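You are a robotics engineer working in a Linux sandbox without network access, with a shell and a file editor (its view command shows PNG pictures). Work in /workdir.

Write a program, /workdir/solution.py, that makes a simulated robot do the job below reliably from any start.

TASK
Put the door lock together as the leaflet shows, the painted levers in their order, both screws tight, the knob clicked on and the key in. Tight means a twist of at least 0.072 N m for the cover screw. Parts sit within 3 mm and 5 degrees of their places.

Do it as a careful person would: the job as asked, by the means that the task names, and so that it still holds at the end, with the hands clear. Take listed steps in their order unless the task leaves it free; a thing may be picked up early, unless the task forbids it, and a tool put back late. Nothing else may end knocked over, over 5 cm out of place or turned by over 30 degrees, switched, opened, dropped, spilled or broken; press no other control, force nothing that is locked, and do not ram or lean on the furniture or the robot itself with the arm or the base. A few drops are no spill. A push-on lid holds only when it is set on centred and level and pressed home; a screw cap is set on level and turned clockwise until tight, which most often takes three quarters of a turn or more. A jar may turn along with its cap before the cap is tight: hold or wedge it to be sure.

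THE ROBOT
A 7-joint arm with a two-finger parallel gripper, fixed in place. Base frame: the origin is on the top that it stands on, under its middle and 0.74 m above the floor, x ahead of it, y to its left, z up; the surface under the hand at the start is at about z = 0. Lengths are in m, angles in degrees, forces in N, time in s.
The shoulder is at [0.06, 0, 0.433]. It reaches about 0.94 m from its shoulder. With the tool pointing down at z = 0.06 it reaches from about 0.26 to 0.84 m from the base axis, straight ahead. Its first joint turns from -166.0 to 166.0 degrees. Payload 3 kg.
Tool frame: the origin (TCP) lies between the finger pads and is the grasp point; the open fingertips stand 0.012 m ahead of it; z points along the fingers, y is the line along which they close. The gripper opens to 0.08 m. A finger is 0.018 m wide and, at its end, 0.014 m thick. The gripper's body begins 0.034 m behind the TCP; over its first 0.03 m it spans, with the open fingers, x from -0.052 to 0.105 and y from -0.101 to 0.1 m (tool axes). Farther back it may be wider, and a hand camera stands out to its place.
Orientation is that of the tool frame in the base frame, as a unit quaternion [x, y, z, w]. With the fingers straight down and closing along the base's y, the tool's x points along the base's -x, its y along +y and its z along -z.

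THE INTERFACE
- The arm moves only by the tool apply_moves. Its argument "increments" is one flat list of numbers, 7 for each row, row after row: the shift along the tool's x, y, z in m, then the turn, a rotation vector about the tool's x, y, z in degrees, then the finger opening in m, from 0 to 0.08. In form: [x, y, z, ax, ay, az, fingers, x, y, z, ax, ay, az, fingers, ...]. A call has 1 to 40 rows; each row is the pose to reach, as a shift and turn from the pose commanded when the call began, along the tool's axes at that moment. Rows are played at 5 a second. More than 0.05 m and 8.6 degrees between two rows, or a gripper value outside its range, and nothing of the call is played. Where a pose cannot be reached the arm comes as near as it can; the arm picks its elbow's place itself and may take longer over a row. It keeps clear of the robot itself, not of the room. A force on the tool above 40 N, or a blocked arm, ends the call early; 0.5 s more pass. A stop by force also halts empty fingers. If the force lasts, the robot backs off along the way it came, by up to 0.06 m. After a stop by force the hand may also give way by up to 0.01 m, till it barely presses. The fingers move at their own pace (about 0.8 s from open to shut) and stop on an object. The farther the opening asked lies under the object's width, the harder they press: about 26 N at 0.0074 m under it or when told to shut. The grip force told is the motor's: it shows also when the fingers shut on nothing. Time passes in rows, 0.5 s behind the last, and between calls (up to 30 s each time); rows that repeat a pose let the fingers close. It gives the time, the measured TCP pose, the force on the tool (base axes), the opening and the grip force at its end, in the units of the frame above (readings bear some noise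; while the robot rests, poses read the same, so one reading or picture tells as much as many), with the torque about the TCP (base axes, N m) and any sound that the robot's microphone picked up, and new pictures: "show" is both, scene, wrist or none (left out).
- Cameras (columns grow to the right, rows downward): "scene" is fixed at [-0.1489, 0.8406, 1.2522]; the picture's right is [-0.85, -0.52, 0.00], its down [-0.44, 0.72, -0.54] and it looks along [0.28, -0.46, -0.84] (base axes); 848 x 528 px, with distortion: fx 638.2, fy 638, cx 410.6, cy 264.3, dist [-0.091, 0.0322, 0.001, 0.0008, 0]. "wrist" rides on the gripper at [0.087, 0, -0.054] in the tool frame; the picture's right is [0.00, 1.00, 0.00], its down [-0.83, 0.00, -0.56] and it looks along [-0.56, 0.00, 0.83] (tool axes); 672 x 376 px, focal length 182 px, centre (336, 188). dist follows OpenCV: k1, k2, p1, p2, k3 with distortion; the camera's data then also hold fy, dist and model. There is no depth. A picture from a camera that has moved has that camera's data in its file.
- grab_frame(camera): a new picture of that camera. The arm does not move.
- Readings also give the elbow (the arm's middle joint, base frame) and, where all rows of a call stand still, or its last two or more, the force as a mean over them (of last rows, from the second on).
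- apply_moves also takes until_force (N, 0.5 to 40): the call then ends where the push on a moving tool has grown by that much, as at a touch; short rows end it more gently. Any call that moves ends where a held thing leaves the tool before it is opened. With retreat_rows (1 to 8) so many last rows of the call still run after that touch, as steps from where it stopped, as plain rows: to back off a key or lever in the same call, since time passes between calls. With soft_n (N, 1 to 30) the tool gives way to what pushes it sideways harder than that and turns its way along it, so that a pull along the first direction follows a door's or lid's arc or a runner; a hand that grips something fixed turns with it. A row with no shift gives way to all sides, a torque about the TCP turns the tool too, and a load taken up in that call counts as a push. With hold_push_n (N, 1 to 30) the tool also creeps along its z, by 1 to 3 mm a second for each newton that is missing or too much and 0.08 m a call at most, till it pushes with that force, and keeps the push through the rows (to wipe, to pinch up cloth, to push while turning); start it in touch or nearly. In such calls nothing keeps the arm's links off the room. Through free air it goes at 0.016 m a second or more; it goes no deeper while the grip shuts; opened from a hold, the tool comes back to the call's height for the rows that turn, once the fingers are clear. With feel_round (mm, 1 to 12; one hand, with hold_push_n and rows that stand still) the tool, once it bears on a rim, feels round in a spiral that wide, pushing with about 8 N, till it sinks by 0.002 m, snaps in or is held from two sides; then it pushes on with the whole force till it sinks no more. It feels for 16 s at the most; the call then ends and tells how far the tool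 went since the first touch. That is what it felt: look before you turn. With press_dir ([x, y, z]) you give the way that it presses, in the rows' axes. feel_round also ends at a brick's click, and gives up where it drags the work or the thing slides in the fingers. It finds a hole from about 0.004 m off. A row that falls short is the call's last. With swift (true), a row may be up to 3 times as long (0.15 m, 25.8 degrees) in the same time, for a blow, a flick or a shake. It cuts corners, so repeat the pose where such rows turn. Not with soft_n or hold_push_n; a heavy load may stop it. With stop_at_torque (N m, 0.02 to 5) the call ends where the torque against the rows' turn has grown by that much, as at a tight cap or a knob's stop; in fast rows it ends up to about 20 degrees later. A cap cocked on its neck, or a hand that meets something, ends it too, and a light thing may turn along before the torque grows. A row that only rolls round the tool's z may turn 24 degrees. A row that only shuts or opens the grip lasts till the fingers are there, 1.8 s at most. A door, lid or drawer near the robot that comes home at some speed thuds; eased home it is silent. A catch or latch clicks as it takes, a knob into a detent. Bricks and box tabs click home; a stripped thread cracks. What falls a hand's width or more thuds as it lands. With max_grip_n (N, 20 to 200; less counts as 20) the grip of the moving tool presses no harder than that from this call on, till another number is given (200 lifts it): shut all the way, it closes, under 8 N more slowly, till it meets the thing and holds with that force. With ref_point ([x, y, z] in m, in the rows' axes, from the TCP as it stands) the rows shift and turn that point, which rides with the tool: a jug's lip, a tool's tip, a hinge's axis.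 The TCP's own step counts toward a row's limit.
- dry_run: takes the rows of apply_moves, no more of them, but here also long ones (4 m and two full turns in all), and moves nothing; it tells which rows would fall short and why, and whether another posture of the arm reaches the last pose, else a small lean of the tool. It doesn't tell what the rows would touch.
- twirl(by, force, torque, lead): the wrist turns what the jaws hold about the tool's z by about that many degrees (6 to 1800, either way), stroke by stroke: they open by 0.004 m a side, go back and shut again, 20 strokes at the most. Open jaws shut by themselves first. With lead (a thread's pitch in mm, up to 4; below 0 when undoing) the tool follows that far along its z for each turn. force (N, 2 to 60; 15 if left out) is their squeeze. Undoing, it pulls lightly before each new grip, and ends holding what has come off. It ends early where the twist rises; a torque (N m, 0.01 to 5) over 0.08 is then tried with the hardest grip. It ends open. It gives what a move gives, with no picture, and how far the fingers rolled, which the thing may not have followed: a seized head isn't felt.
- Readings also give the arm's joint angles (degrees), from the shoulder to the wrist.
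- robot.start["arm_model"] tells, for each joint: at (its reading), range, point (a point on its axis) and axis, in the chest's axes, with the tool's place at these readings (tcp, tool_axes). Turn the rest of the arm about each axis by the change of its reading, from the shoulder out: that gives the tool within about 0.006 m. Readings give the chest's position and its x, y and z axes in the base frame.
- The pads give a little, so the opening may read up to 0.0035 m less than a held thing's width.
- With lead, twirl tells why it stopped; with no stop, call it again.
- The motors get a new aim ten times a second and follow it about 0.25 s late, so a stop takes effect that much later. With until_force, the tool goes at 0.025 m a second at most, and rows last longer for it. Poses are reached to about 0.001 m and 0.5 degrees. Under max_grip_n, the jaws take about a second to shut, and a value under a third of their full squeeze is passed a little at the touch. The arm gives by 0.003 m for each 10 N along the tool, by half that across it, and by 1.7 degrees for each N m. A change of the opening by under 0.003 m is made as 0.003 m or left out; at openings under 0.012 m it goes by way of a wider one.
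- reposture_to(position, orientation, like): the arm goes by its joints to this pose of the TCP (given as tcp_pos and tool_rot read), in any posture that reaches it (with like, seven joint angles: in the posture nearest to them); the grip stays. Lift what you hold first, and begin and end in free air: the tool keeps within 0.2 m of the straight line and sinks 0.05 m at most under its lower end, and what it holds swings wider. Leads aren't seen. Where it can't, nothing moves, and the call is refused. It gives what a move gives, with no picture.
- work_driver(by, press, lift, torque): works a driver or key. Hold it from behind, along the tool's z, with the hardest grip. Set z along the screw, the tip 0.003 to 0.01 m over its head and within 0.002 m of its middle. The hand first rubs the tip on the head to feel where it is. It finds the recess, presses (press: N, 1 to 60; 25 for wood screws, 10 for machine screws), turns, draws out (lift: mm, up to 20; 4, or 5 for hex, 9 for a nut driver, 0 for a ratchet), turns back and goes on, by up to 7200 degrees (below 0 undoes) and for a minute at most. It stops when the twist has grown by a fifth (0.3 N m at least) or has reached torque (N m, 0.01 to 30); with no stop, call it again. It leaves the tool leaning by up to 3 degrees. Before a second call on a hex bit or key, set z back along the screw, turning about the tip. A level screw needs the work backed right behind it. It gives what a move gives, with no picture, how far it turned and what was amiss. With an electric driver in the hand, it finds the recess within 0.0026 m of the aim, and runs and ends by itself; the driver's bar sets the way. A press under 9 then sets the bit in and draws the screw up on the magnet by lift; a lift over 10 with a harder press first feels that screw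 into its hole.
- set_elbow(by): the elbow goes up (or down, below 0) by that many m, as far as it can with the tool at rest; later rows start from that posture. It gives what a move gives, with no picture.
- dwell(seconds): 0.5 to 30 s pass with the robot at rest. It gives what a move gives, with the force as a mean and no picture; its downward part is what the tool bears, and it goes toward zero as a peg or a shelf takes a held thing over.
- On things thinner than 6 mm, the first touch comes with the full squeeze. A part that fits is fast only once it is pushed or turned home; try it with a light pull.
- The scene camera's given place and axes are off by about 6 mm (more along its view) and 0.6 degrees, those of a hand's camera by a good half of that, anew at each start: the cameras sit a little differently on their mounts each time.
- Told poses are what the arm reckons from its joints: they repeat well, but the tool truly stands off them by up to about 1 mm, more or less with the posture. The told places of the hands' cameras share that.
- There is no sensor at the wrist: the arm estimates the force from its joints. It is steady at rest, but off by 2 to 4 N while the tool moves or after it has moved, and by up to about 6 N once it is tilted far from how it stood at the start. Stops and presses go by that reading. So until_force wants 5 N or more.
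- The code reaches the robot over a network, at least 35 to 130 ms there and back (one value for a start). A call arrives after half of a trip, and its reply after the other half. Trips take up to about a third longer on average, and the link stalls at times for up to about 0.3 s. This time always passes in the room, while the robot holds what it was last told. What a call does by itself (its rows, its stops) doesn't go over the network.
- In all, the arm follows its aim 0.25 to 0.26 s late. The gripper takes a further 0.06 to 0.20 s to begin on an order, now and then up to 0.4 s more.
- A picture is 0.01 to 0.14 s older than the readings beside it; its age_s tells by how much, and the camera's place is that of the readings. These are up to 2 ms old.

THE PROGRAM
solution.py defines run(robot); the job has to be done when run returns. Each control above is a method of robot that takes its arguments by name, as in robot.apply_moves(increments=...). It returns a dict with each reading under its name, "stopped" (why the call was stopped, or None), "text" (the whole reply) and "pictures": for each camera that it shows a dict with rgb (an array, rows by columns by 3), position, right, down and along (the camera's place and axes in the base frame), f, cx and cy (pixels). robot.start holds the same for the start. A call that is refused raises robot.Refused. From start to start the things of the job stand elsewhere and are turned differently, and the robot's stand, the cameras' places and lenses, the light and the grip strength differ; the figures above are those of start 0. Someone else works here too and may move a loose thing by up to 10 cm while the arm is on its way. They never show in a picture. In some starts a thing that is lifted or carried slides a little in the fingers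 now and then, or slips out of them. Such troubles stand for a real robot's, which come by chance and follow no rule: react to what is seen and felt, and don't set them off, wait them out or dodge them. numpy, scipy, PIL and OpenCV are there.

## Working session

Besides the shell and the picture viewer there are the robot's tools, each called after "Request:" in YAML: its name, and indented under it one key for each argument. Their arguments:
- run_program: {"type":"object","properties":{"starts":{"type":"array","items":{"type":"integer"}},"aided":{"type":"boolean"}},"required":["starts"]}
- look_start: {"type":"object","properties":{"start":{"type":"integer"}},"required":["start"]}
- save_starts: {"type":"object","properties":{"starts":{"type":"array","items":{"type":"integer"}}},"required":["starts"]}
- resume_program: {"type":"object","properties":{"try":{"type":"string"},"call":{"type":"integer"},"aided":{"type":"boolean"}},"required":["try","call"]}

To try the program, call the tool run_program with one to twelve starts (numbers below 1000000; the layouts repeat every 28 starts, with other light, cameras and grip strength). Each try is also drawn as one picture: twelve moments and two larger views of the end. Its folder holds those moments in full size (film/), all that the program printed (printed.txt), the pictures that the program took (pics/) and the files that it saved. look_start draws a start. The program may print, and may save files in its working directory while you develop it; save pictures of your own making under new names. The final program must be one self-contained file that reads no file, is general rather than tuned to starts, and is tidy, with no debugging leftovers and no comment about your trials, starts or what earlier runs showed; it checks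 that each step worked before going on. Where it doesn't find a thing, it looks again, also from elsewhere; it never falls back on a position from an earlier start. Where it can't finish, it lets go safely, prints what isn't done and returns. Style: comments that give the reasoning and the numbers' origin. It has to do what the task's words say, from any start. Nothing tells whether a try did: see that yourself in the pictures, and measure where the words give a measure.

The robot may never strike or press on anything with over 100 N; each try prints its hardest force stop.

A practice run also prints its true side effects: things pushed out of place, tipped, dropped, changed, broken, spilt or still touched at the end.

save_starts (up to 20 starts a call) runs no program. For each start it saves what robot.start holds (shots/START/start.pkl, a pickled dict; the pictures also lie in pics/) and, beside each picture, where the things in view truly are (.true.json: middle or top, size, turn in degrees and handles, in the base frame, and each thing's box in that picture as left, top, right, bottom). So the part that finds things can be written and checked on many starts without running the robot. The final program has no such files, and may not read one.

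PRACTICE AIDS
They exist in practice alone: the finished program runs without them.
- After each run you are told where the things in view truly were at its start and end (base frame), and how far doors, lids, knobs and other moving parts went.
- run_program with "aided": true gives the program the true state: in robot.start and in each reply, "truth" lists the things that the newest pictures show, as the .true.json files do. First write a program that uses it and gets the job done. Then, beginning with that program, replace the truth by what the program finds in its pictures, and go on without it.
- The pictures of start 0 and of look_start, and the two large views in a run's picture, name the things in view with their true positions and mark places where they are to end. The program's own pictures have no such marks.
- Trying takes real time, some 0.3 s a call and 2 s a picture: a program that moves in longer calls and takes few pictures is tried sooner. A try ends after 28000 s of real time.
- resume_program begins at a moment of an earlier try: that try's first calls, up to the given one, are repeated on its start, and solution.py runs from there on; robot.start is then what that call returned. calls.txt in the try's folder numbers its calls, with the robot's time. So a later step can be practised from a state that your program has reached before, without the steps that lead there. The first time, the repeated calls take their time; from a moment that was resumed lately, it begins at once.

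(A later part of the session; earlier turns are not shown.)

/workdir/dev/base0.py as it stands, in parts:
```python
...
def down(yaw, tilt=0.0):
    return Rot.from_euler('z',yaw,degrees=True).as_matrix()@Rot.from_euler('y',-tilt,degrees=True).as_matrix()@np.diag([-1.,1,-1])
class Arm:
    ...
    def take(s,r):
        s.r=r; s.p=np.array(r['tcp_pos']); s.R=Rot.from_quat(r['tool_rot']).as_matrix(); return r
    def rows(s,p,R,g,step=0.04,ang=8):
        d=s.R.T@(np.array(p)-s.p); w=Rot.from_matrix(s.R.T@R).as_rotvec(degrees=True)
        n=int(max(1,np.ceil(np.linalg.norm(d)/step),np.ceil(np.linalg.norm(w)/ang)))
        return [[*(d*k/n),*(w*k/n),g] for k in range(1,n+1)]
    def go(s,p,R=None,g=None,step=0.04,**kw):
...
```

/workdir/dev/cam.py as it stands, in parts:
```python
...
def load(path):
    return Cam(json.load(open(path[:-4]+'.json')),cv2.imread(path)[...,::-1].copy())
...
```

View /workdir/v/a.png

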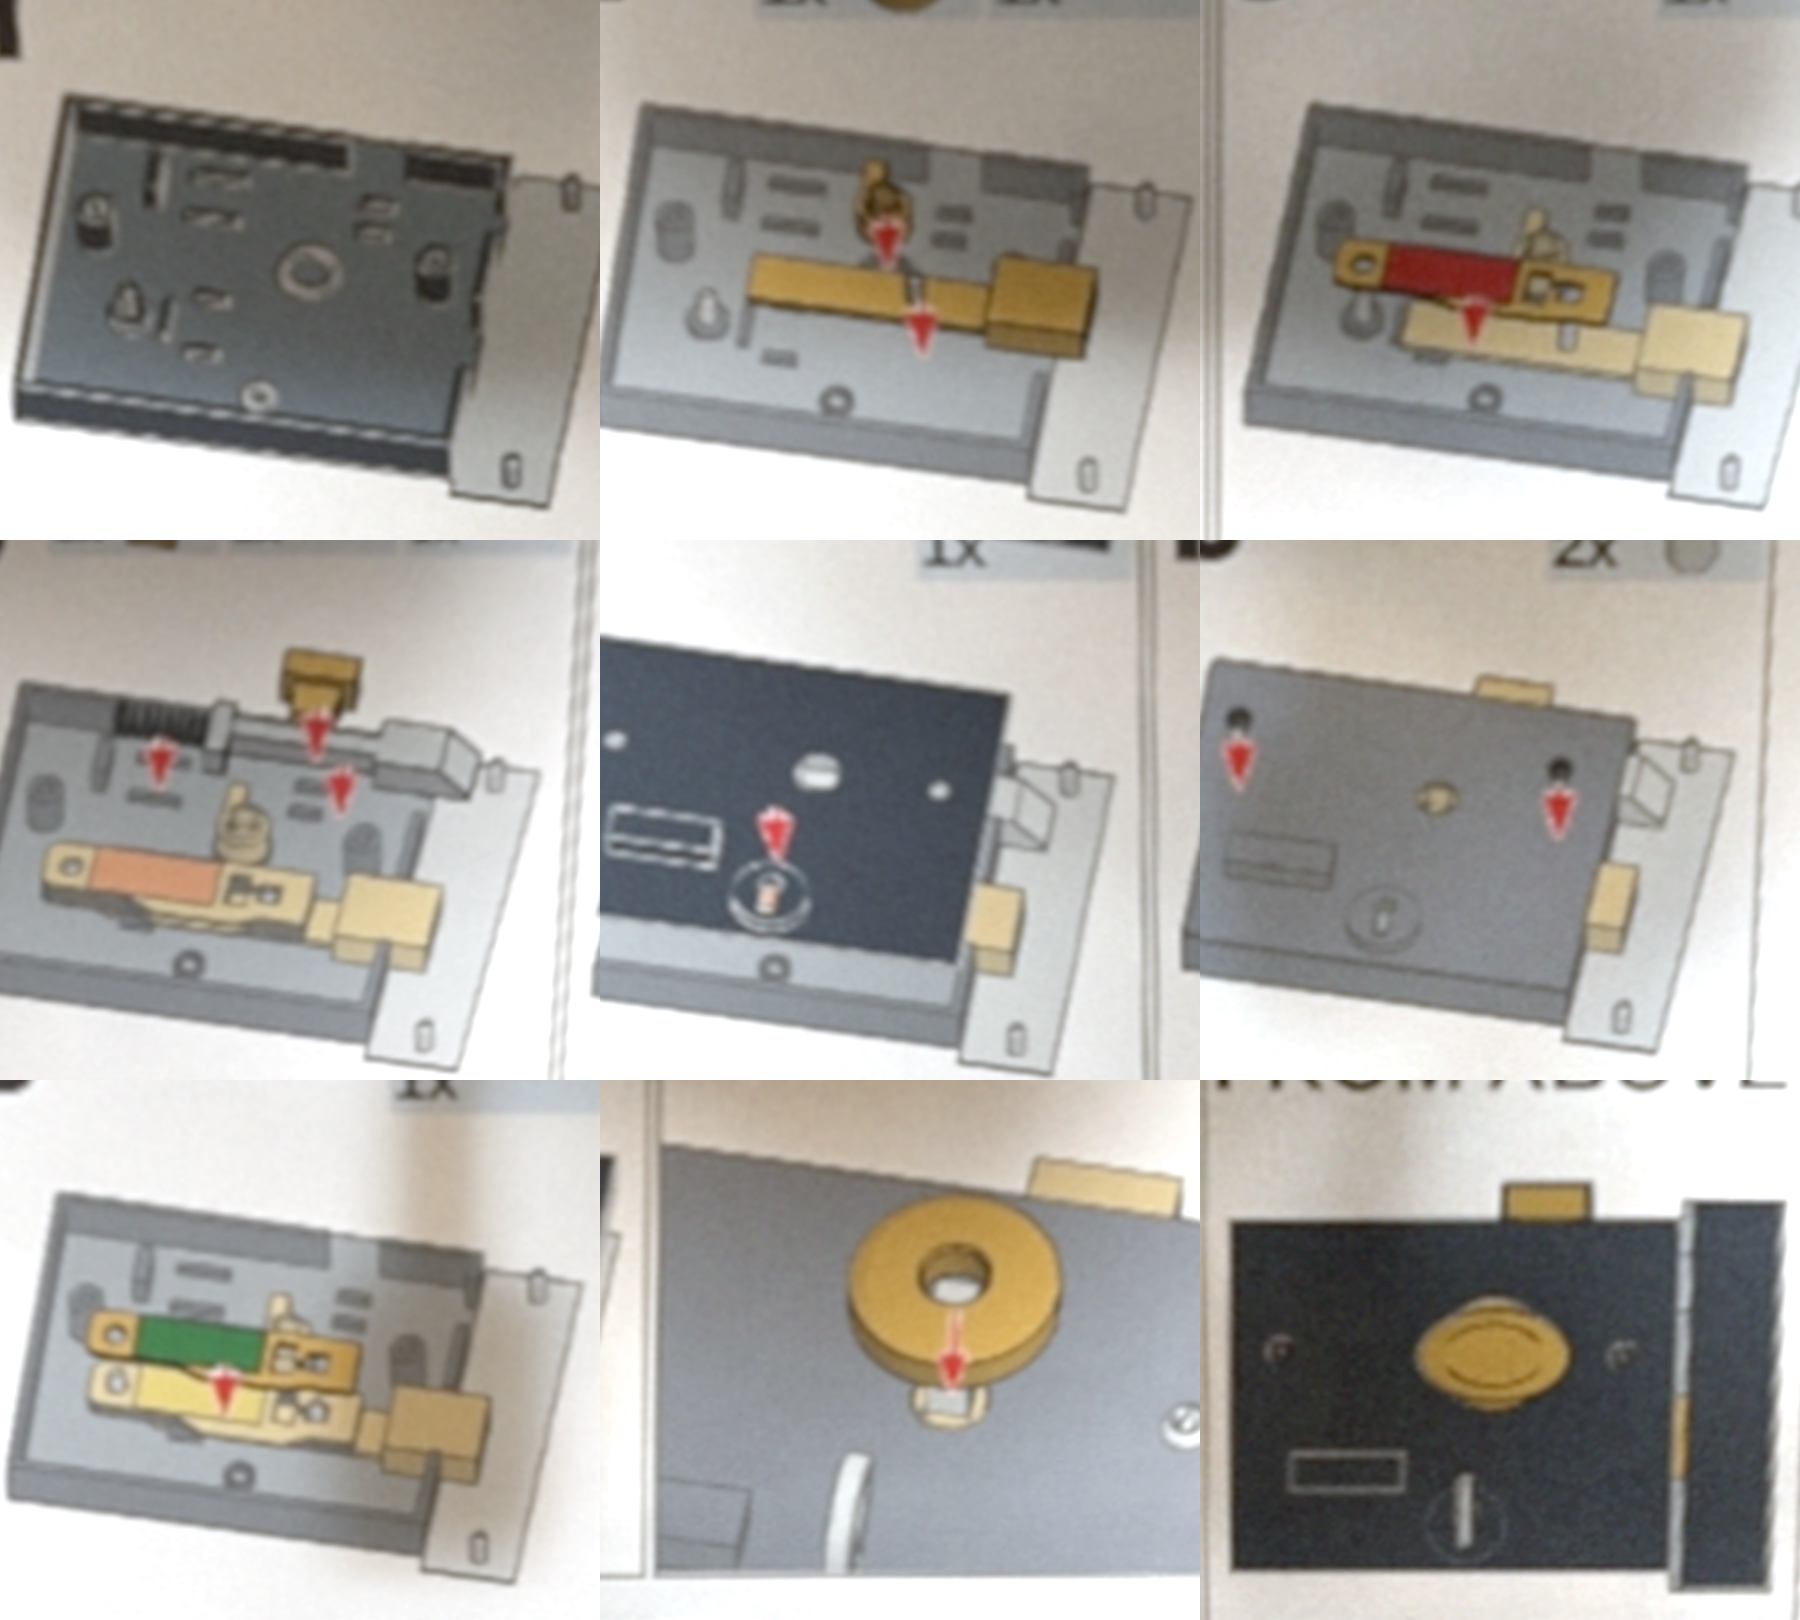

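View /workdir/runs/004_start0/film.png

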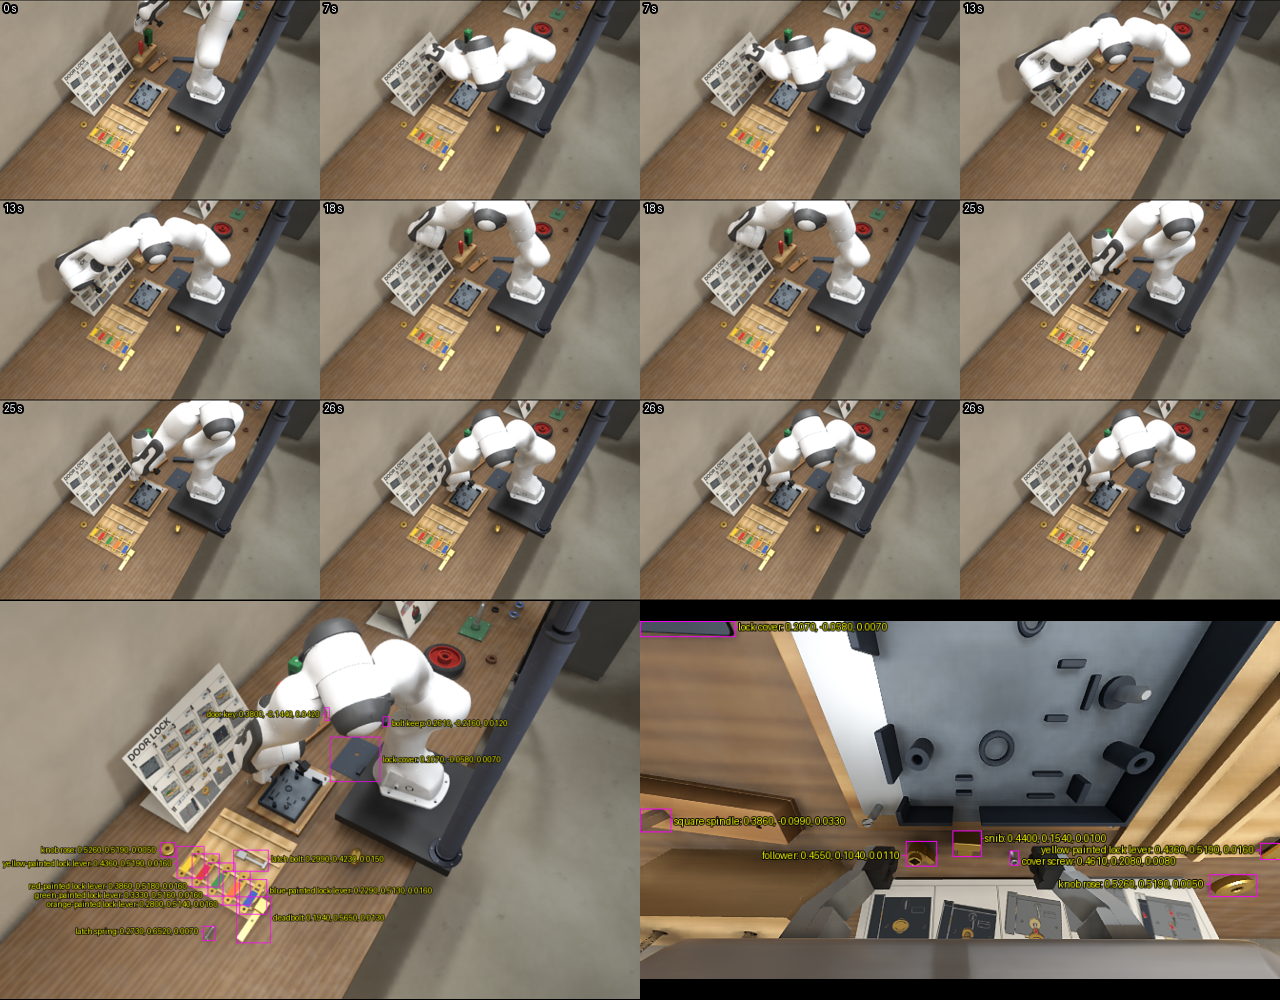

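View /workdir/v/a1.png

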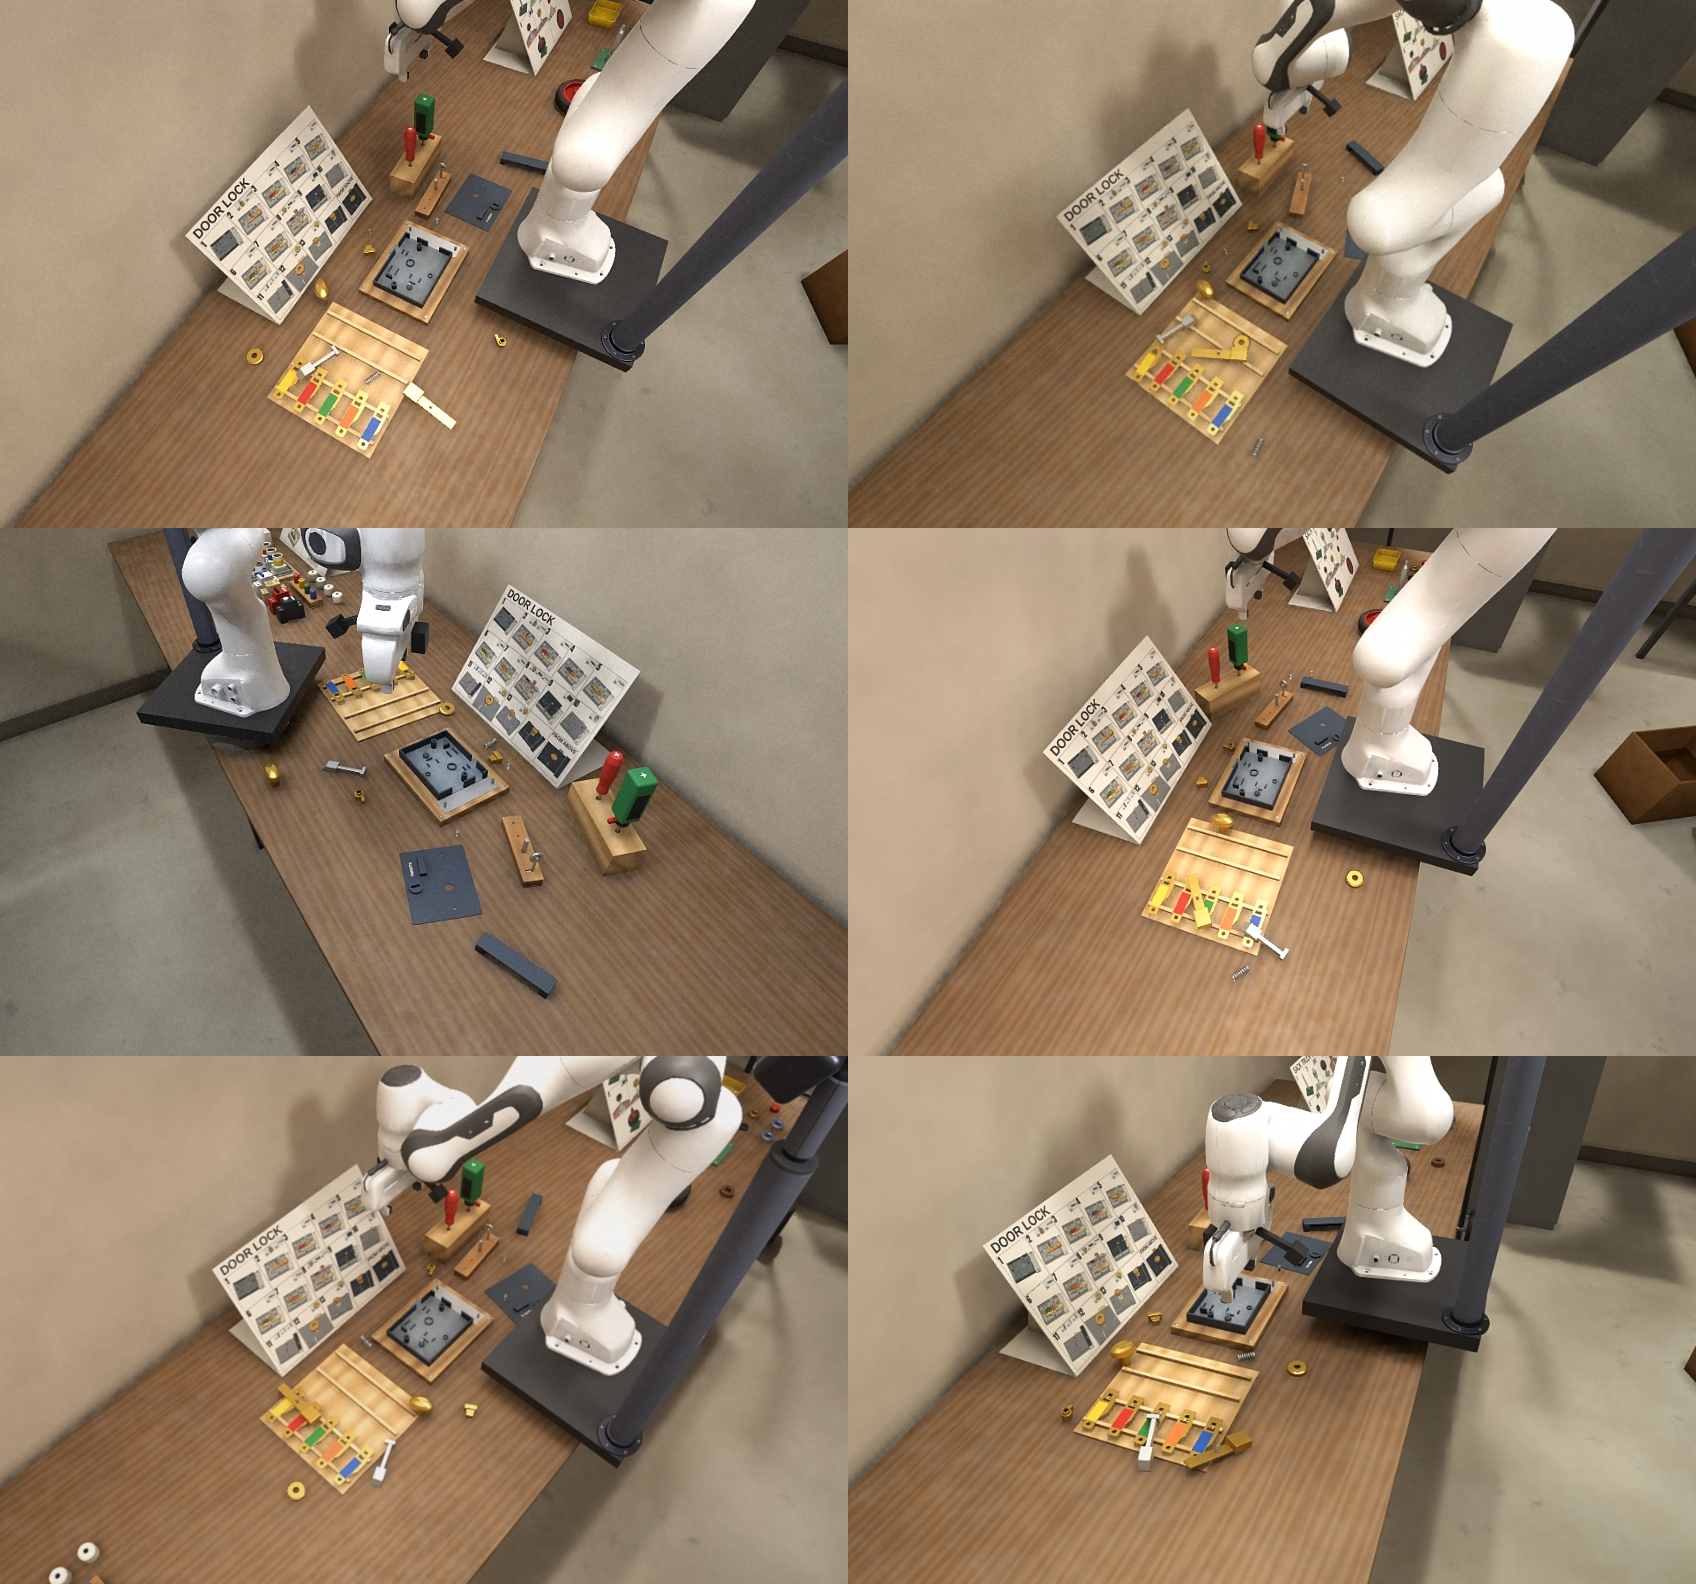

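View /workdir/v/a2.png

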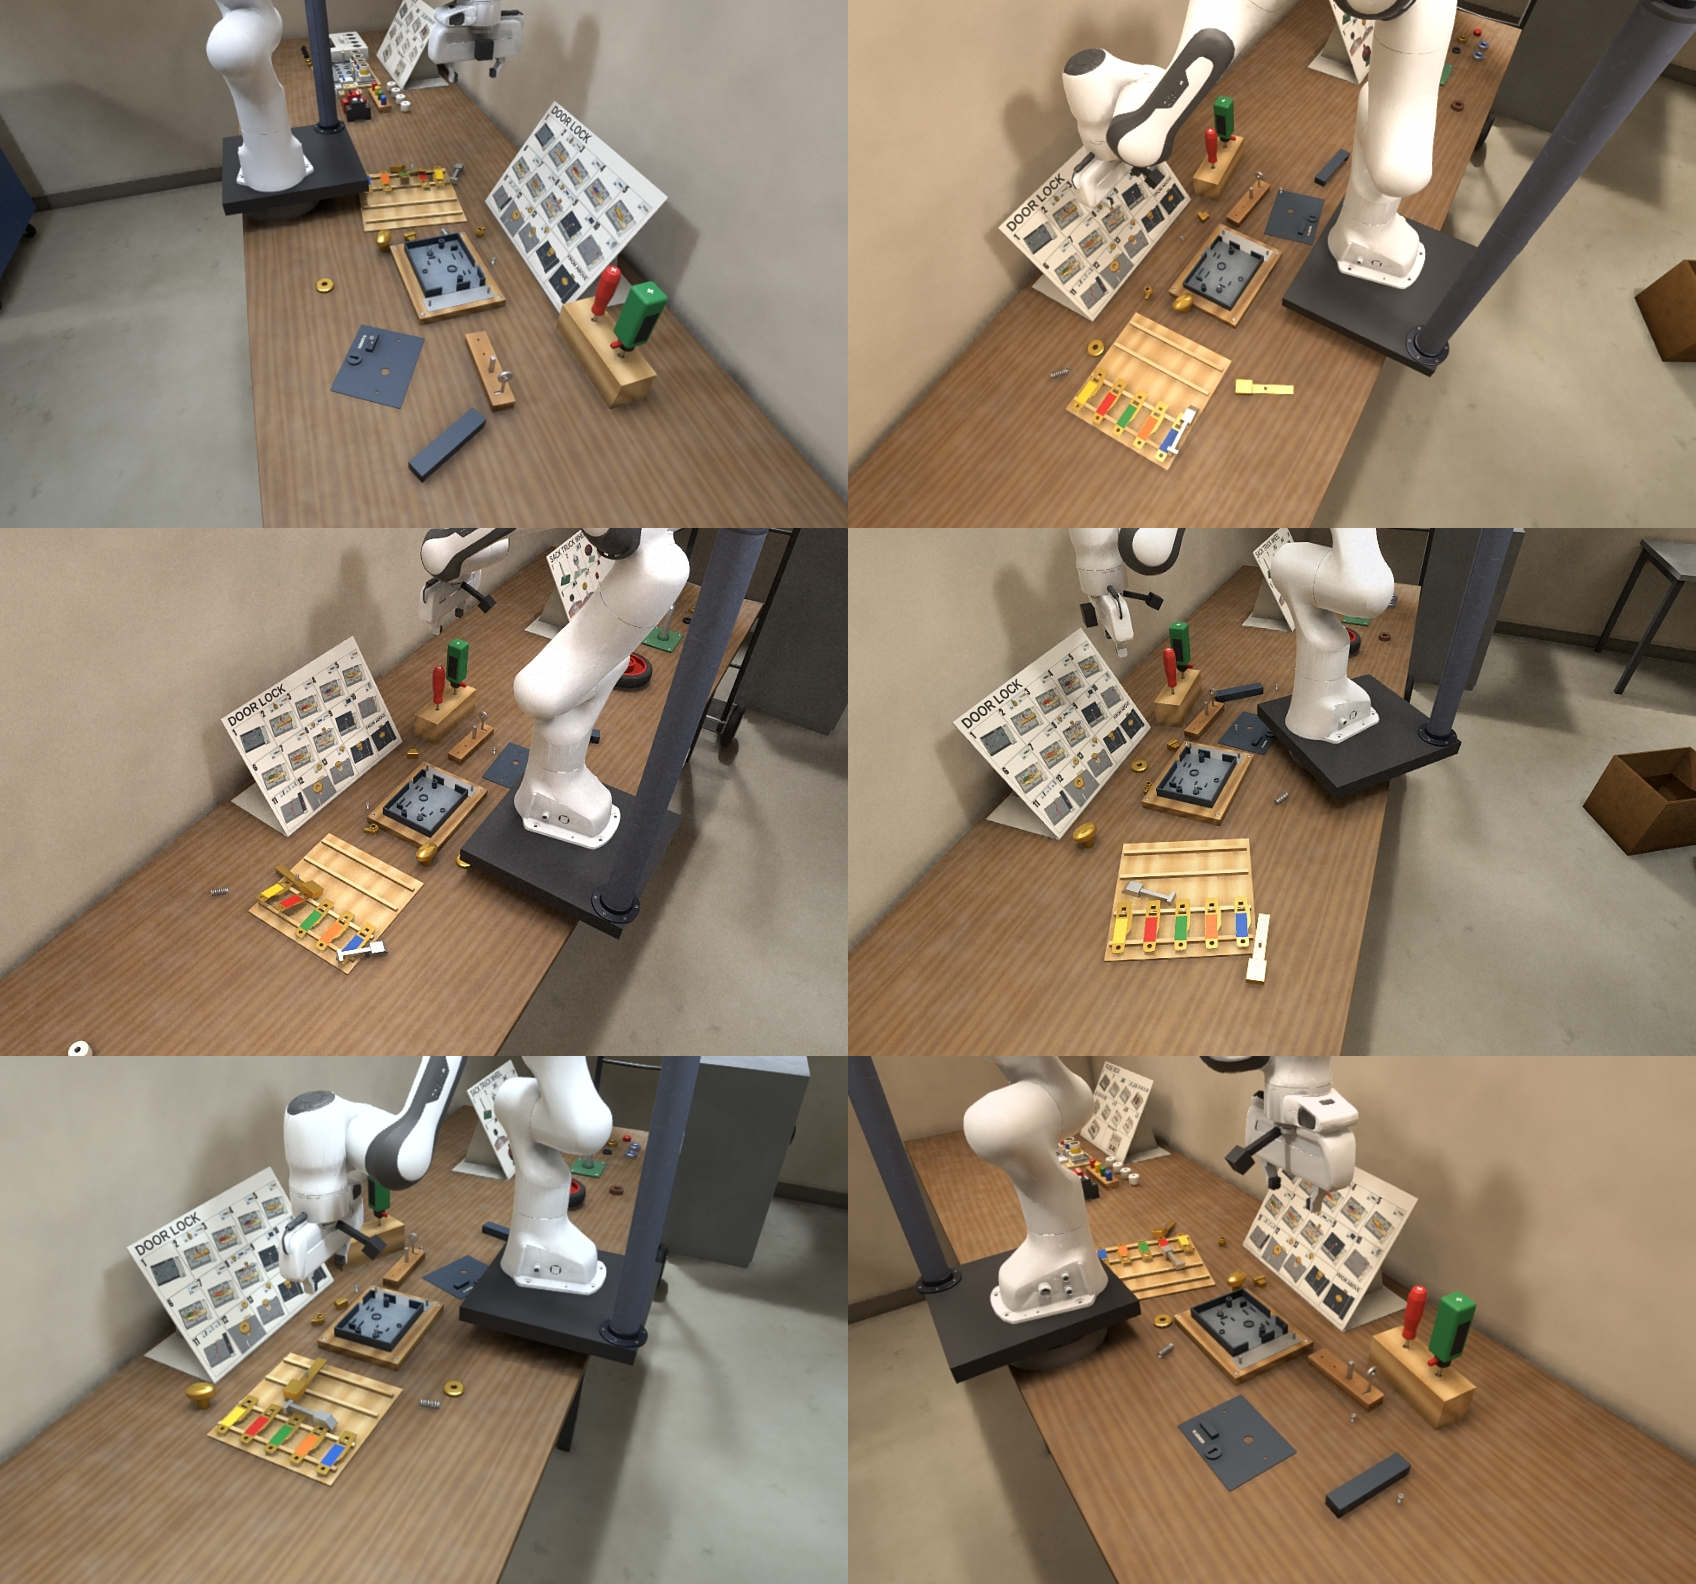

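```bash
cd /workdir
cat > dev/kin.py <<'EOF'
import numpy as np
SHOULDER = np.array([0.06, 0.0, 0.433])
UPPER = np.array([0.0825, 0.0, 0.316])
FORE = np.array([-0.0825, 0.0, 0.384])
WRIST_OFFSET, TOOL_LENGTH = 0.088, 0.207
LIMITS = np.array([[-164, 164], [-99, 99], [-164, 164], [6, 174], [-164, 164], [-33, 179], [-209, 119]], float)

def rot(axis, deg):
    a = np.radians(np.asarray(deg, float))
    i, j = (axis + 1) % 3, (axis + 2) % 3
    R = np.zeros(a.shape + (3, 3))
    R[..., axis, axis] = 1
    R[..., i, i] = R[..., j, j] = np.cos(a)
    R[..., j, i] = np.sin(a)
    R[..., i, j] = -np.sin(a)
    return R

def forward(q):
    q = np.asarray(q, float)
    R3 = rot(2, q[..., 0]) @ rot(1, q[..., 1]) @ rot(2, q[..., 2])
    elbow = SHOULDER + R3 @ UPPER
    R4 = R3 @ rot(1, q[..., 3])
    wrist = elbow + R4 @ FORE
    R5 = R4 @ rot(2, q[..., 4])
    R6 = R5 @ rot(1, q[..., 5])
    tcp = wrist + R6 @ np.array([-WRIST_OFFSET, 0, TOOL_LENGTH])
    return tcp, R6 @ rot(2, q[..., 6]), elbow, wrist

def inverse(p, R, q7=np.arange(-205., 119, 5)):
    R6 = R @ rot(2, -q7)
    v = p - R6 @ np.array([-WRIST_OFFSET, 0, TOOL_LENGTH]) - SHOULDER
    a, b = np.linalg.norm(UPPER), np.linalg.norm(FORE)
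    with np.errstate(invalid='ignore'):
        bend = np.arccos(((v * v).sum(1) - a * a - b * b) / (2 * a * b))
        q4 = np.degrees(bend + np.arctan2(UPPER[0], UPPER[2]) - np.arctan2(FORE[0], FORE[2]))
        u = rot(1, -q4) @ UPPER + FORE
        w = np.einsum('nji,nj->ni', R6, v)
        s5 = np.degrees(np.arcsin(-w[:, 1] / u[:, 0]))
    out = []
    for q5 in (s5, (360 - s5) % 360 - 180):
        q6 = np.degrees(np.arctan2(u[:, 0] * np.cos(np.radians(q5)), u[:, 2]) - np.arctan2(w[:, 0], w[:, 2]))
        q6 = (q6 + 100) % 360 - 100
        M = R6 @ rot(1, -q6) @ rot(2, -q5) @ rot(1, -q4)
        for s in (1, -1):
            q2 = s * np.degrees(np.arccos(np.clip(M[:, 2, 2], -1, 1)))
            q1 = np.degrees(np.arctan2(s * M[:, 1, 2], s * M[:, 0, 2]))
            q3 = np.degrees(np.arctan2(s * M[:, 2, 1], -s * M[:, 2, 0]))
            out.append(np.stack([q1, q2, q3, q4, q5, q6, q7], 1))
    q = np.concatenate(out)
    return q[((q > LIMITS[:, 0]) & (q < LIMITS[:, 1])).all(1)]
EOF
cd dev; python3 -c "
from kin import *
import pickle
np.set_printoptions(precision=3,suppress=True,linewidth=150)
for i in range(0,28,3):
    d=pickle.load(open(f'../shots/{i}/start.pkl','rb'))
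    p,R,e,w=forward(d['arm_model']['at']); print(i,1000*(p-d['tcp_pos']),d['chest position'],d['arm_model']['point'][0],d['joint angles'],d['pictures']['scene']['position'],d['pictures']['wrist']['f'])
print(inverse(p,R,np.array([d['arm_model']['at'][6]])))
D=np.diag([-1.,1,-1])
for P,Rr in (([.33,.15,.03],D),([.25,0,.02],D),([.18,0,.01],D),([.18,0,.01],rot(1,20)@D),([.18,0,.1],rot(1,20)@D),([.3,0,.2],D)):
    q=inverse(np.array(P),Rr); print(P,len(q)); 
    if len(q):
        m=np.minimum(q-LIMITS[:,0],LIMITS[:,1]-q).min(1); print(q[np.argmax(m)],q[np.argmax(forward(q)[2][:,2])])
"

```

```text
0 [-0.016  0.134  0.117] [-0.0001, -0.0002, 0.4331] [0.06, 0.0, 0.0] [23.8, -8.5, -37.6, 150.3, -8.7, 36.7, -6.3] [-0.149  0.841  1.252] 181.7
3 [ 0.083 -0.094 -0.012] [-0.0, -0.0001, 0.433] [0.06, 0.0, 0.0] [40.9, -14.4, -63.4, 149.3, -20.6, 39.1, -5.3] [0.061 0.55  1.018] 181.7
6 [-0.219  0.136  0.004] [-0.0, -0.0001, 0.4329] [0.06, 0.0, 0.0] [54.7, -8.5, 1.5, 144.4, 0.3, 44.0, 56.0] [-0.071  1.125  0.649] 181.7
9 [ 0.075  0.124 -0.217] [-0.0, -0.0001, 0.4329] [0.06, 0.0, 0.0] [-94.0, -14.0, -0.4, 156.4, -0.1, 37.5, -94.2] [-0.087 -1.063  0.674] 181.7
12 [0.014 0.053 0.089] [0.0001, -0.0002, 0.4332] [0.06, 0.0, 0.0] [3.2, -15.5, -18.3, 147.0, -6.5, 47.9, -10.2] [0.054 0.686 0.988] 181.7
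15 [ 0.112  0.025 -0.025] [-0.0002, 0.0001, 0.433] [0.06, 0.0, 0.0] [-18.0, -25.1, -3.8, 155.5, -2.2, 49.6, -20.1] [0.079 0.73  0.872] 181.7
18 [-0.052  0.127  0.012] [-0.0002, 0.0001, 0.433] [0.06, 0.0, 0.0] [71.6, -6.4, 3.8, 139.6, 0.7, 46.8, 75.0] [1.14  0.034 0.736] 181.7
21 [ 0.018 -0.213 -0.011] [-0.0, 0.0, 0.4328] [0.06, 0.0, 0.0] [22.8, -14.1, -48.6, 148.4, -15.8, 42.1, -13.0] [0.627 0.779 0.756] 181.7
24 [ 0.018 -0.191  0.022] [-0.0, -0.0002, 0.4329] [0.06, 0.0, 0.0] [-82.6, 4.3, -0.2, 136.2, -0.1, 39.6, -82.7] [-0.148 -1.525  0.482] 181.7
27 [-0.079  0.22  -0.104] [-0.0001, -0.0001, 0.4332] [0.06, 0.0, 0.0] [27.7, -12.1, 1.9, 147.1, 0.5, 44.9, 29.2] [-0.082  0.804  0.907] 181.7
[[ 27.69 -12.12   1.92 147.08   0.55  44.89  29.22]]
[0.33, 0.15, 0.03] 89
[ 43.545  40.152  -0.576 140.092 123.104   0.443 -80.   ] [ 29.394  38.803  -0.537 159.378  -1.077 -18.183  30.   ]
[0.25, 0, 0.02] 84
[  43.889   43.404  -18.401  155.488  143.378   21.322 -115.   ] [  16.836   40.741   -5.925  151.359  161.936   12.549 -150.   ]
[0.18, 0, 0.01] 78
[  65.306   51.225  -20.341  163.441  152.572   36.038 -105.   ] [  32.081   45.475  -10.215  160.058  163.262   26.04  -140.   ]
[0.18, 0, 0.01] 100
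[   7.54    49.507    6.62   149.454  137.835   -1.061 -125.   ] [ 29.858  46.791  -3.448 156.66  114.735  12.653 -90.   ]
[0.18, 0, 0.1] 37
[ -10.561   32.454   20.694  158.078  144.65   -13.654 -135.   ] [ -16.89    32.915   30.176  161.547  128.027  -15.045 -115.   ]
[0.3, 0, 0.2] 30
[ -55.72    11.428   64.499  155.429  151.547  -22.046 -145.   ] [  39.175    8.164  -44.337  153.987 -163.857  -20.912 -200.   ]
```

```bash
cd /workdir; cat dev/base0.py dev/kin.py - > solution.py <<'EOF'
def run(robot):
    a=Arm(robot)
    np.set_printoptions(precision=4,suppress=True,linewidth=150)
    print(os.getcwd(),os.listdir('.'),os.cpu_count(),os.path.exists('/workdir/dev'))
    t0=time.time(); A=np.random.rand(1000,1000); A@A; print('mm',time.time()-t0)
    def rep(p,R,q7,flip):
        q=inverse(np.array(p),R)
        q=q[(np.abs(q[:,4])>90)==flip]
        q=q[np.argmin(np.abs(q[:,6]-q7)+0.01*np.abs(q[:,2]))]
        t=time.time()
        try:
            r=a.take(robot.reposture_to(position=list(p),orientation=list(Rot.from_matrix(R).as_quat()),like=list(q)))
            print('rep',p,q.round(0),'->',r['joint angles'],r['tcp_pos'],r['clock'],r['stopped'],round(time.time()-t,1))
            return r
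        except robot.Refused as e: print('refused',p,q.round(0),e,round(time.time()-t,1))
    a.go([0.4,0.15,0.3],down(0))
    r=rep([.33,.15,.12],down(0),30,False)
    if r: print(r['text'])
    for z in (.12,.12,.11,.08,.06,.06,.12):
        t=time.time(); a.go([.33,.15,z],down(0)); print(round(time.time()-t,1))
    rep([.33,.15,.12],down(0),-10,False)
    for z in (.12,.11,.06,.12): a.go([.33,.15,z],down(0))
    a.go([0.4,0.15,0.3],down(0))
    rep([.30,.10,.25],down(180),40,True)
    for z in (.2,.12,.06): a.go([.30,.10,z],down(180))
    for p in ([.27,.0,.06],[.25,0,.04],[.22,0,.04],[.2,0,.04]):
        print(robot.dry_run(increments=[float(x) for row in a.rows(p,down(180),.08) for x in row])['text'])
        t=time.time(); r=a.go(p,down(180),show='scene'); print(round(time.time()-t,1))
    print(r['text'])
    for p,t in (([.2,0,.04],-15),([.18,0,.04],-30),([.15,0,.04],-45)):
        R=rot(1,-t)@down(180)
        print(robot.dry_run(increments=[float(x) for row in a.rows(p,R,.08) for x in row])['text'])
        r=a.go(p,R,show='scene')
    t=time.time(); r=robot.grab_frame(camera='wrist'); print(r.keys(),r['text'],time.time()-t)
    print(time.time()-t0)
EOF
```

```text
(no output)
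```

Request:
run_program:
  starts: [0]
  aided: true

```text
start 0: the program ran to its end; ended at 32 s after 34 calls; force stops 0; side effects: none; picture: runs/005_start0/film.png
truly, at the start (base frame, m): deadbolt middle [0.194, 0.565, 0.013], turned -89.0 degrees; red-painted lock lever middle [0.386, 0.518, 0.016], turned -88.0 degrees; blue-painted lock lever middle [0.229, 0.513, 0.016], turned -88.0 degrees; yellow-painted lock lever middle [0.436, 0.519, 0.016], turned -88.0 degrees; green-painted lock lever middle [0.333, 0.516, 0.016], turned -88.0 degrees; orange-painted lock lever middle [0.28, 0.514, 0.016], turned -88.0 degrees; latch bolt middle [0.299, 0.423, 0.015], turned 4.0 degrees; lock cover middle [0.207, -0.058, 0.007], turned -92.0 degrees; bolt keep middle [0.261, -0.216, 0.012], turned -63.0 degrees; follower middle [0.455, 0.104, 0.011], turned -54.0 degrees; latch spring middle [0.273, 0.652, 0.007], turned 92.0 degrees; snib middle [0.44, 0.154, 0.01], turned 84.0 degrees; square spindle middle [0.386, -0.099, 0.033], turned -102.0 degrees; door key middle [0.38, -0.144, 0.042], turned -102.0 degrees; knob rose middle [0.526, 0.519, 0.005], turned -154.0 degrees; cover screw middle [0.461, 0.208, 0.008], turned 157.0 degrees
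truly, at the end (base frame, m): deadbolt middle [0.194, 0.565, 0.013], turned -89.0 degrees; red-painted lock lever middle [0.386, 0.518, 0.016], turned -88.0 degrees; blue-painted lock lever middle [0.229, 0.513, 0.016], turned -88.0 degrees; yellow-painted lock lever middle [0.436, 0.519, 0.016], turned -88.0 degrees; green-painted lock lever middle [0.333, 0.516, 0.016], turned -88.0 degrees; orange-painted lock lever middle [0.28, 0.514, 0.016], turned -88.0 degrees; latch bolt middle [0.299, 0.423, 0.015], turned 4.0 degrees; lock cover middle [0.207, -0.058, 0.007], turned -92.0 degrees; bolt keep middle [0.261, -0.216, 0.012], turned -63.0 degrees; follower middle [0.455, 0.104, 0.011], turned -54.0 degrees; latch spring middle [0.273, 0.652, 0.007], turned 92.0 degrees; snib middle [0.44, 0.154, 0.01], turned 84.0 degrees; knob rose middle [0.526, 0.519, 0.005], turned -154.0 degrees; oval door knob middle [0.046, 0.273, 0.024], turned -74.0 degrees; tool block middle [0.494, -0.095, 0.035], turned -91.0 degrees; cross screwdriver middle [0.495, -0.054, 0.101], turned -91.0 degrees
22 m and 1.0 degrees; another posture of the arm reaches the last pose)
go [0.27 0.   0.06] -> [0.3003 0.0907 0.1221] None ang 1.31 [0.8, -0.5, 0.7] [162.9, -28.8, -128.6, 161.2, 93.3, -21.7, 117.5] 24.9
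1.8
would fall short: row 1, 2, 3, 4 (row 1: joint 1, 7 at its end (1 is at the shoulder); short by 0.03 m and 1.0 degrees; another posture of the arm reaches the last pose)
go [0.25 0.   0.04] -> [0.2998 0.088  0.1206] None ang 1.31 [1.6, 0.4, 0.5] [163.0, -28.6, -129.1, 161.8, 91.6, -21.4, 119.1] 25.8
1.8
would fall short: row 1, 2, 3, 4 (row 1: joint 1, 7 at its end (1 is at the shoulder); short by 0.033 m and 1.0 degrees; another posture of the arm reaches the last pose)
go [0.22 0.   0.04] -> [0.2977 0.085  0.119 ] None ang 1.64 [2.4, 0.5, 0.1] [163.0, -28.5, -129.7, 162.4, 90.3, -21.1, 120.0] 26.6
1.7
would fall short: row 1, 2, 3, 4 (row 1: joint 1, 7 at its end (1 is at the shoulder); short by 0.035 m and 1.0 degrees; no clear posture reaches the last pose from here; it does with the tool turned by [-11.0, 11.0, 0.0] degrees about the base axes)
go [0.2  0.   0.04] -> [0.2966 0.0833 0.1179] None ang 2.03 [1.6, -0.6, -1.3] [162.9, -29.0, -129.8, 162.0, 91.7, -21.4, 118.3] 27.4
1.6
clock: 27.4
tcp_pos: [0.2966, 0.0833, 0.1179]
tool_rot: [1.0, 0.0, -0.017, 0.005]
ft_force: [1.6, -0.6, -1.3]
wrist_torque: [0.05, 0.08, 0.12]
gripper_width: 0.08
grip_force: 0.1
joint angles: [162.9, -29.0, -129.8, 162.0, 91.7, -21.4, 118.3]
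elbow: [0.2692, 0.0019, 0.6841]
out of reach, approached as far as the arm can: row 1 (row 1: joint 1, 7 at its end (1 is at the shoulder); short by 0.035 m and 1.0 degrees)
joints allow a turn about the tool's z of: [0.0, -320.0]
chest position: [-0.0001, -0.0002, 0.4331]
chest axes: [[1.0, 0.0, 0.0], [0.0, 1.0, 0.0], [0.0, 0.0, 1.0]]
would fall short: row 3, 4 (row 3: joint 6, 7 at its end (1 is at the shoulder); short by 0.039 m and 3.0 degrees; another posture of the arm reaches the last pose)
go [0.2  0.   0.04] -> [0.2497 0.0411 0.0797] None ang 6.19 [0.5, -0.2, -0.4] [147.3, -45.5, -129.7, 166.3, 75.8, -32.9, 119.2] 28.8
every row is in reach
go [0.18 0.   0.04] -> [ 0.1793 -0.0001  0.0408] None ang 0.37 [2.4, 0.7, -0.8] [148.2, -58.3, -144.0, 151.2, 108.2, -32.7, 76.2] 30.1
every row is in reach
go [0.15 0.   0.04] -> [0.1492 0.0006 0.0394] None ang 0.63 [3.1, 0.6, 0.1] [163.3, -62.1, -161.4, 137.0, 147.9, -32.8, 34.0] 31.7
dict_keys(['stopped', 'text', 'taken', 'truth', 'pictures']) taken 0.9456408023834229
31.18437933921814
```

```bash
cd /workdir; cut -c1-400 runs/005_start0/printed.txt
```

```text
/workdir/runs/005_start0 ['.link', 'solution.py', 'printed.txt', 'pics'] 2 True
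mm 0.04705977439880371
go [0.4  0.15 0.3 ] -> [0.3991 0.1501 0.2996] None ang 0.11 [2.6, 0.0, -1.1] [34.9, -18.1, -12.0, 159.8, -6.2, 38.2, 28.4] 2.0
rep [0.33, 0.15, 0.12] [ 29.  15.  -0. 168.  -1.  -4.  30.] -> [29.1, 15.6, -0.5, 168.2, -2.0, -3.7, 30.5] [0.3301, 0.1502, 0.1194] 3.7 None 0.8
clock: 3.7
tcp_pos: [0.3301, 0.1502, 0.1194]
tool_rot: [0.0, 1.0, -0.001, -0.001]
ft_force: [0.7, -0.5, 0.4]
wrist_torque: [0.01, -0.02, 0.23]
gripper_width: 0.08
grip_force: 0.0
joint angles: [29.1, 15.6, -0.5, 168.2, -2.0, -3.7, 30.5]
elbow: [0.2038, 0.079, 0.7151]
chest position: [-0.0001, -0.0002, 0.4331]
chest axes: [[1.0, 0.0, 0.0], [0.0, 1.0, 0.0], [0.0, 0.0, 1.0]]
go [0.33 0.15 0.12] -> [0.3301 0.15   0.1205] None ang 0.16 [2.0, 0.0, -0.3] [28.9, 15.3, -0.4, 168.3, -2.0, -3.4, 30.5] 4.5
0.4
go [0.33 0.15 0.12] -> [0.3299 0.1499 0.1204] None ang 0.41 [2.1, 0.3, -0.5] [28.9, 15.5, -0.5, 168.5, -2.0, -4.3, 30.5] 5.2
0.4
go [0.33 0.15 0.11] -> [0.3301 0.1501 0.1094] None ang 0.16 [2.0, -0.1, 1.4] [29.1, 18.4, -0.6, 167.4, -1.9, -5.6, 30.5] 6.0
1.2
go [0.33 0.15 0.08] -> [0.3294 0.1497 0.0801] None ang 0.26 [1.7, -0.2, 0.7] [29.3, 26.2, -0.7, 164.8, -1.7, -10.9, 30.3] 6.7
0.4
go [0.33 0.15 0.06] -> [0.3305 0.1504 0.0604] None ang 0.41 [1.1, 0.0, 1.6] [29.3, 31.5, -0.6, 162.9, -1.5, -14.7, 30.2] 7.5
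0.4
go [0.33 0.15 0.06] -> [0.3301 0.1502 0.0593] None ang 0.16 [-0.1, 0.6, 0.7] [29.4, 31.5, -0.7, 162.6, -1.5, -14.0, 30.3] 8.2
0.4
go [0.33 0.15 0.12] -> [0.3296 0.1497 0.1204] None ang 0.0 [0.9, -1.2, 0.3] [29.1, 15.3, -0.3, 168.4, -1.3, -3.7, 30.1] 9.1
0.5
rep [0.33, 0.15, 0.12] [ 38.  17.   3. 164.  52.  -1. -10.] -> [37.1, 16.6, 4.0, 164.6, 48.1, -1.8, -7.2] [0.3305, 0.1501, 0.1199] 11.1 None 0.8
go [0.33 0.15 0.12] -> [0.3296 0.1494 0.1199] None ang 0.28 [1.4, 0.0, -0.4] [35.0, 16.6, 5.9, 164.7, 48.7, -1.9, -8.2] 11.8
go [0.33 0.15 0.11] -> [0.3299 0.1511 0.1097] None ang 0.53 [1.4, -0.7, 2.5] [32.3, 19.5, 9.0, 163.4, 50.0, -4.2, -8.6] 12.6
go [0.33 0.15 0.06] -> [0.3299 0.1495 0.0601] None ang 0.38 [0.8, -0.7, 1.6] [17.5, 33.7, 20.2, 158.8, 46.5, -15.2, -11.0] 13.5
go [0.33 0.15 0.12] -> [0.3298 0.15   0.1205] None ang 0.53 [0.5, 0.3, 0.4] [36.4, 16.7, 5.4, 164.0, 53.5, -1.8, -12.0] 14.6
go [0.4  0.15 0.3 ] -> [0.3999 0.15   0.3002] None ang 0.34 [1.1, -0.9, -1.0] [56.4, -21.1, -35.4, 159.1, -19.3, 40.1, 37.9] 16.4
rep [0.3, 0.1, 0.25] [117. -10. -88. 151. 161. -31.  45.] -> [115.4, -10.8, -85.7, 151.1, 158.6, -31.2, 48.1] [0.2997, 0.0995, 0.2499] 21.3 None 3.4
go [0.3 0.1 0.2] -> [0.3001 0.1011 0.1997] None ang 0.41 [1.3, -0.1, 1.5] [145.9, -16.9, -112.9, 152.9, 142.5, -25.4, 66.9] 22.3
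go [0.3  0.1  0.12] -> [0.3002 0.0992 0.1282] None ang 0.43 [0.8, -1.8, 0.7] [163.8, -27.3, -127.1, 161.6, 94.0, -21.5, 119.3] 23.4
go [0.3  0.1  0.06] -> [0.3013 0.0991 0.1259] None ang 0.73 [-0.3, -0.9, 0.7] [163.9, -28.5, -127.6, 160.7, 94.4, -22.4, 118.3] 24.2
would fall short: row 1, 2, 3, 4 (row 1: joint 1, 7 at its end (1 is at the shoulder); short by 0.022 m and 1.0 degrees; another posture of the arm reaches the last pose)
go [0.27 0.   0.06] -> [0.3003 0.0907 0.1221] None ang 1.31 [0.8, -0.5, 0.7] [162.9, -28.8, -128.6, 161.2, 93.3, -21.7, 117.5] 24.9
1.8
would fall short: row 1, 2, 3, 4 (row 1: joint 1, 7 at its end (1 is at the shoulder); short by 0.03 m and 1.0 degrees; another posture of the arm reaches the last pose)
go [0.25 0.   0.04] -> [0.2998 0.088  0.1206] None ang 1.31 [1.6, 0.4, 0.5] [163.0, -28.6, -129.1, 161.8, 91.6, -21.4, 119.1] 25.8
1.8
would fall short: row 1, 2, 3, 4 (row 1: joint 1, 7 at its end (1 is at the shoulder); short by 0.033 m and 1.0 degrees; another posture of the arm reaches the last pose)
go [0.22 0.   0.04] -> [0.2977 0.085  0.119 ] None ang 1.64 [2.4, 0.5, 0.1] [163.0, -28.5, -129.7, 162.4, 90.3, -21.1, 120.0] 26.6
1.7
would fall short: row 1, 2, 3, 4 (row 1: joint 1, 7 at its end (1 is at the shoulder); short by 0.035 m and 1.0 degrees; no clear posture reaches the last pose from here; it does with the tool turned by [-11.0, 11.0, 0.0] degrees about the base axes)
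go [0.2  0.   0.04] -> [0.2966 0.0833 0.1179] None ang 2.03 [1.6, -0.6, -1.3] [162.9, -29.0, -129.8, 162.0, 91.7, -21.4, 118.3] 27.4
1.6
clock: 27.4
tcp_pos: [0.2966, 0.0833, 0.1179]
tool_rot: [1.0, 0.0, -0.017, 0.005]
ft_force: [1.6, -0.6, -1.3]
wrist_torque: [0.05, 0.08, 0.12]
gripper_width: 0.08
grip_force: 0.1
joint angles: [162.9, -29.0, -129.8, 162.0, 91.7, -21.4, 118.3]
elbow: [0.2692, 0.0019, 0.6841]
out of reach, approached as far as the arm can: row 1 (row 1: joint 1, 7 at its end (1 is at the shoulder); short by 0.035 m and 1.0 degrees)
joints allow a turn about the tool's z of: [0.0, -320.0]
chest position: [-0.0001, -0.0002, 0.4331]
chest axes: [[1.0, 0.0, 0.0], [0.0, 1.0, 0.0], [0.0, 0.0, 1.0]]
would fall short: row 3, 4 (row 3: joint 6, 7 at its end (1 is at the shoulder); short by 0.039 m and 3.0 degrees; another posture of the arm reaches the last pose)
go [0.2  0.   0.04] -> [0.2497 0.0411 0.0797] None ang 6.19 [0.5, -0.2, -0.4] [147.3, -45.5, -129.7, 166.3, 75.8, -32.9, 119.2] 28.8
every row is in reach
go [0.18 0.   0.04] -> [ 0.1793 -0.0001  0.0408] None ang 0.37 [2.4, 0.7, -0.8] [148.2, -58.3, -144.0, 151.2, 108.2, -32.7, 76.2] 30.1
every row is in reach
go [0.15 0.   0.04] -> [0.1492 0.0006 0.0394] None ang 0.63 [3.1, 0.6, 0.1] [163.3, -62.1, -161.4, 137.0, 147.9, -32.8, 34.0] 31.7
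dict_keys(['stopped', 'text', 'taken', 'truth', 'pictures']) taken 0.9456408023834229
31.18437933921814
```

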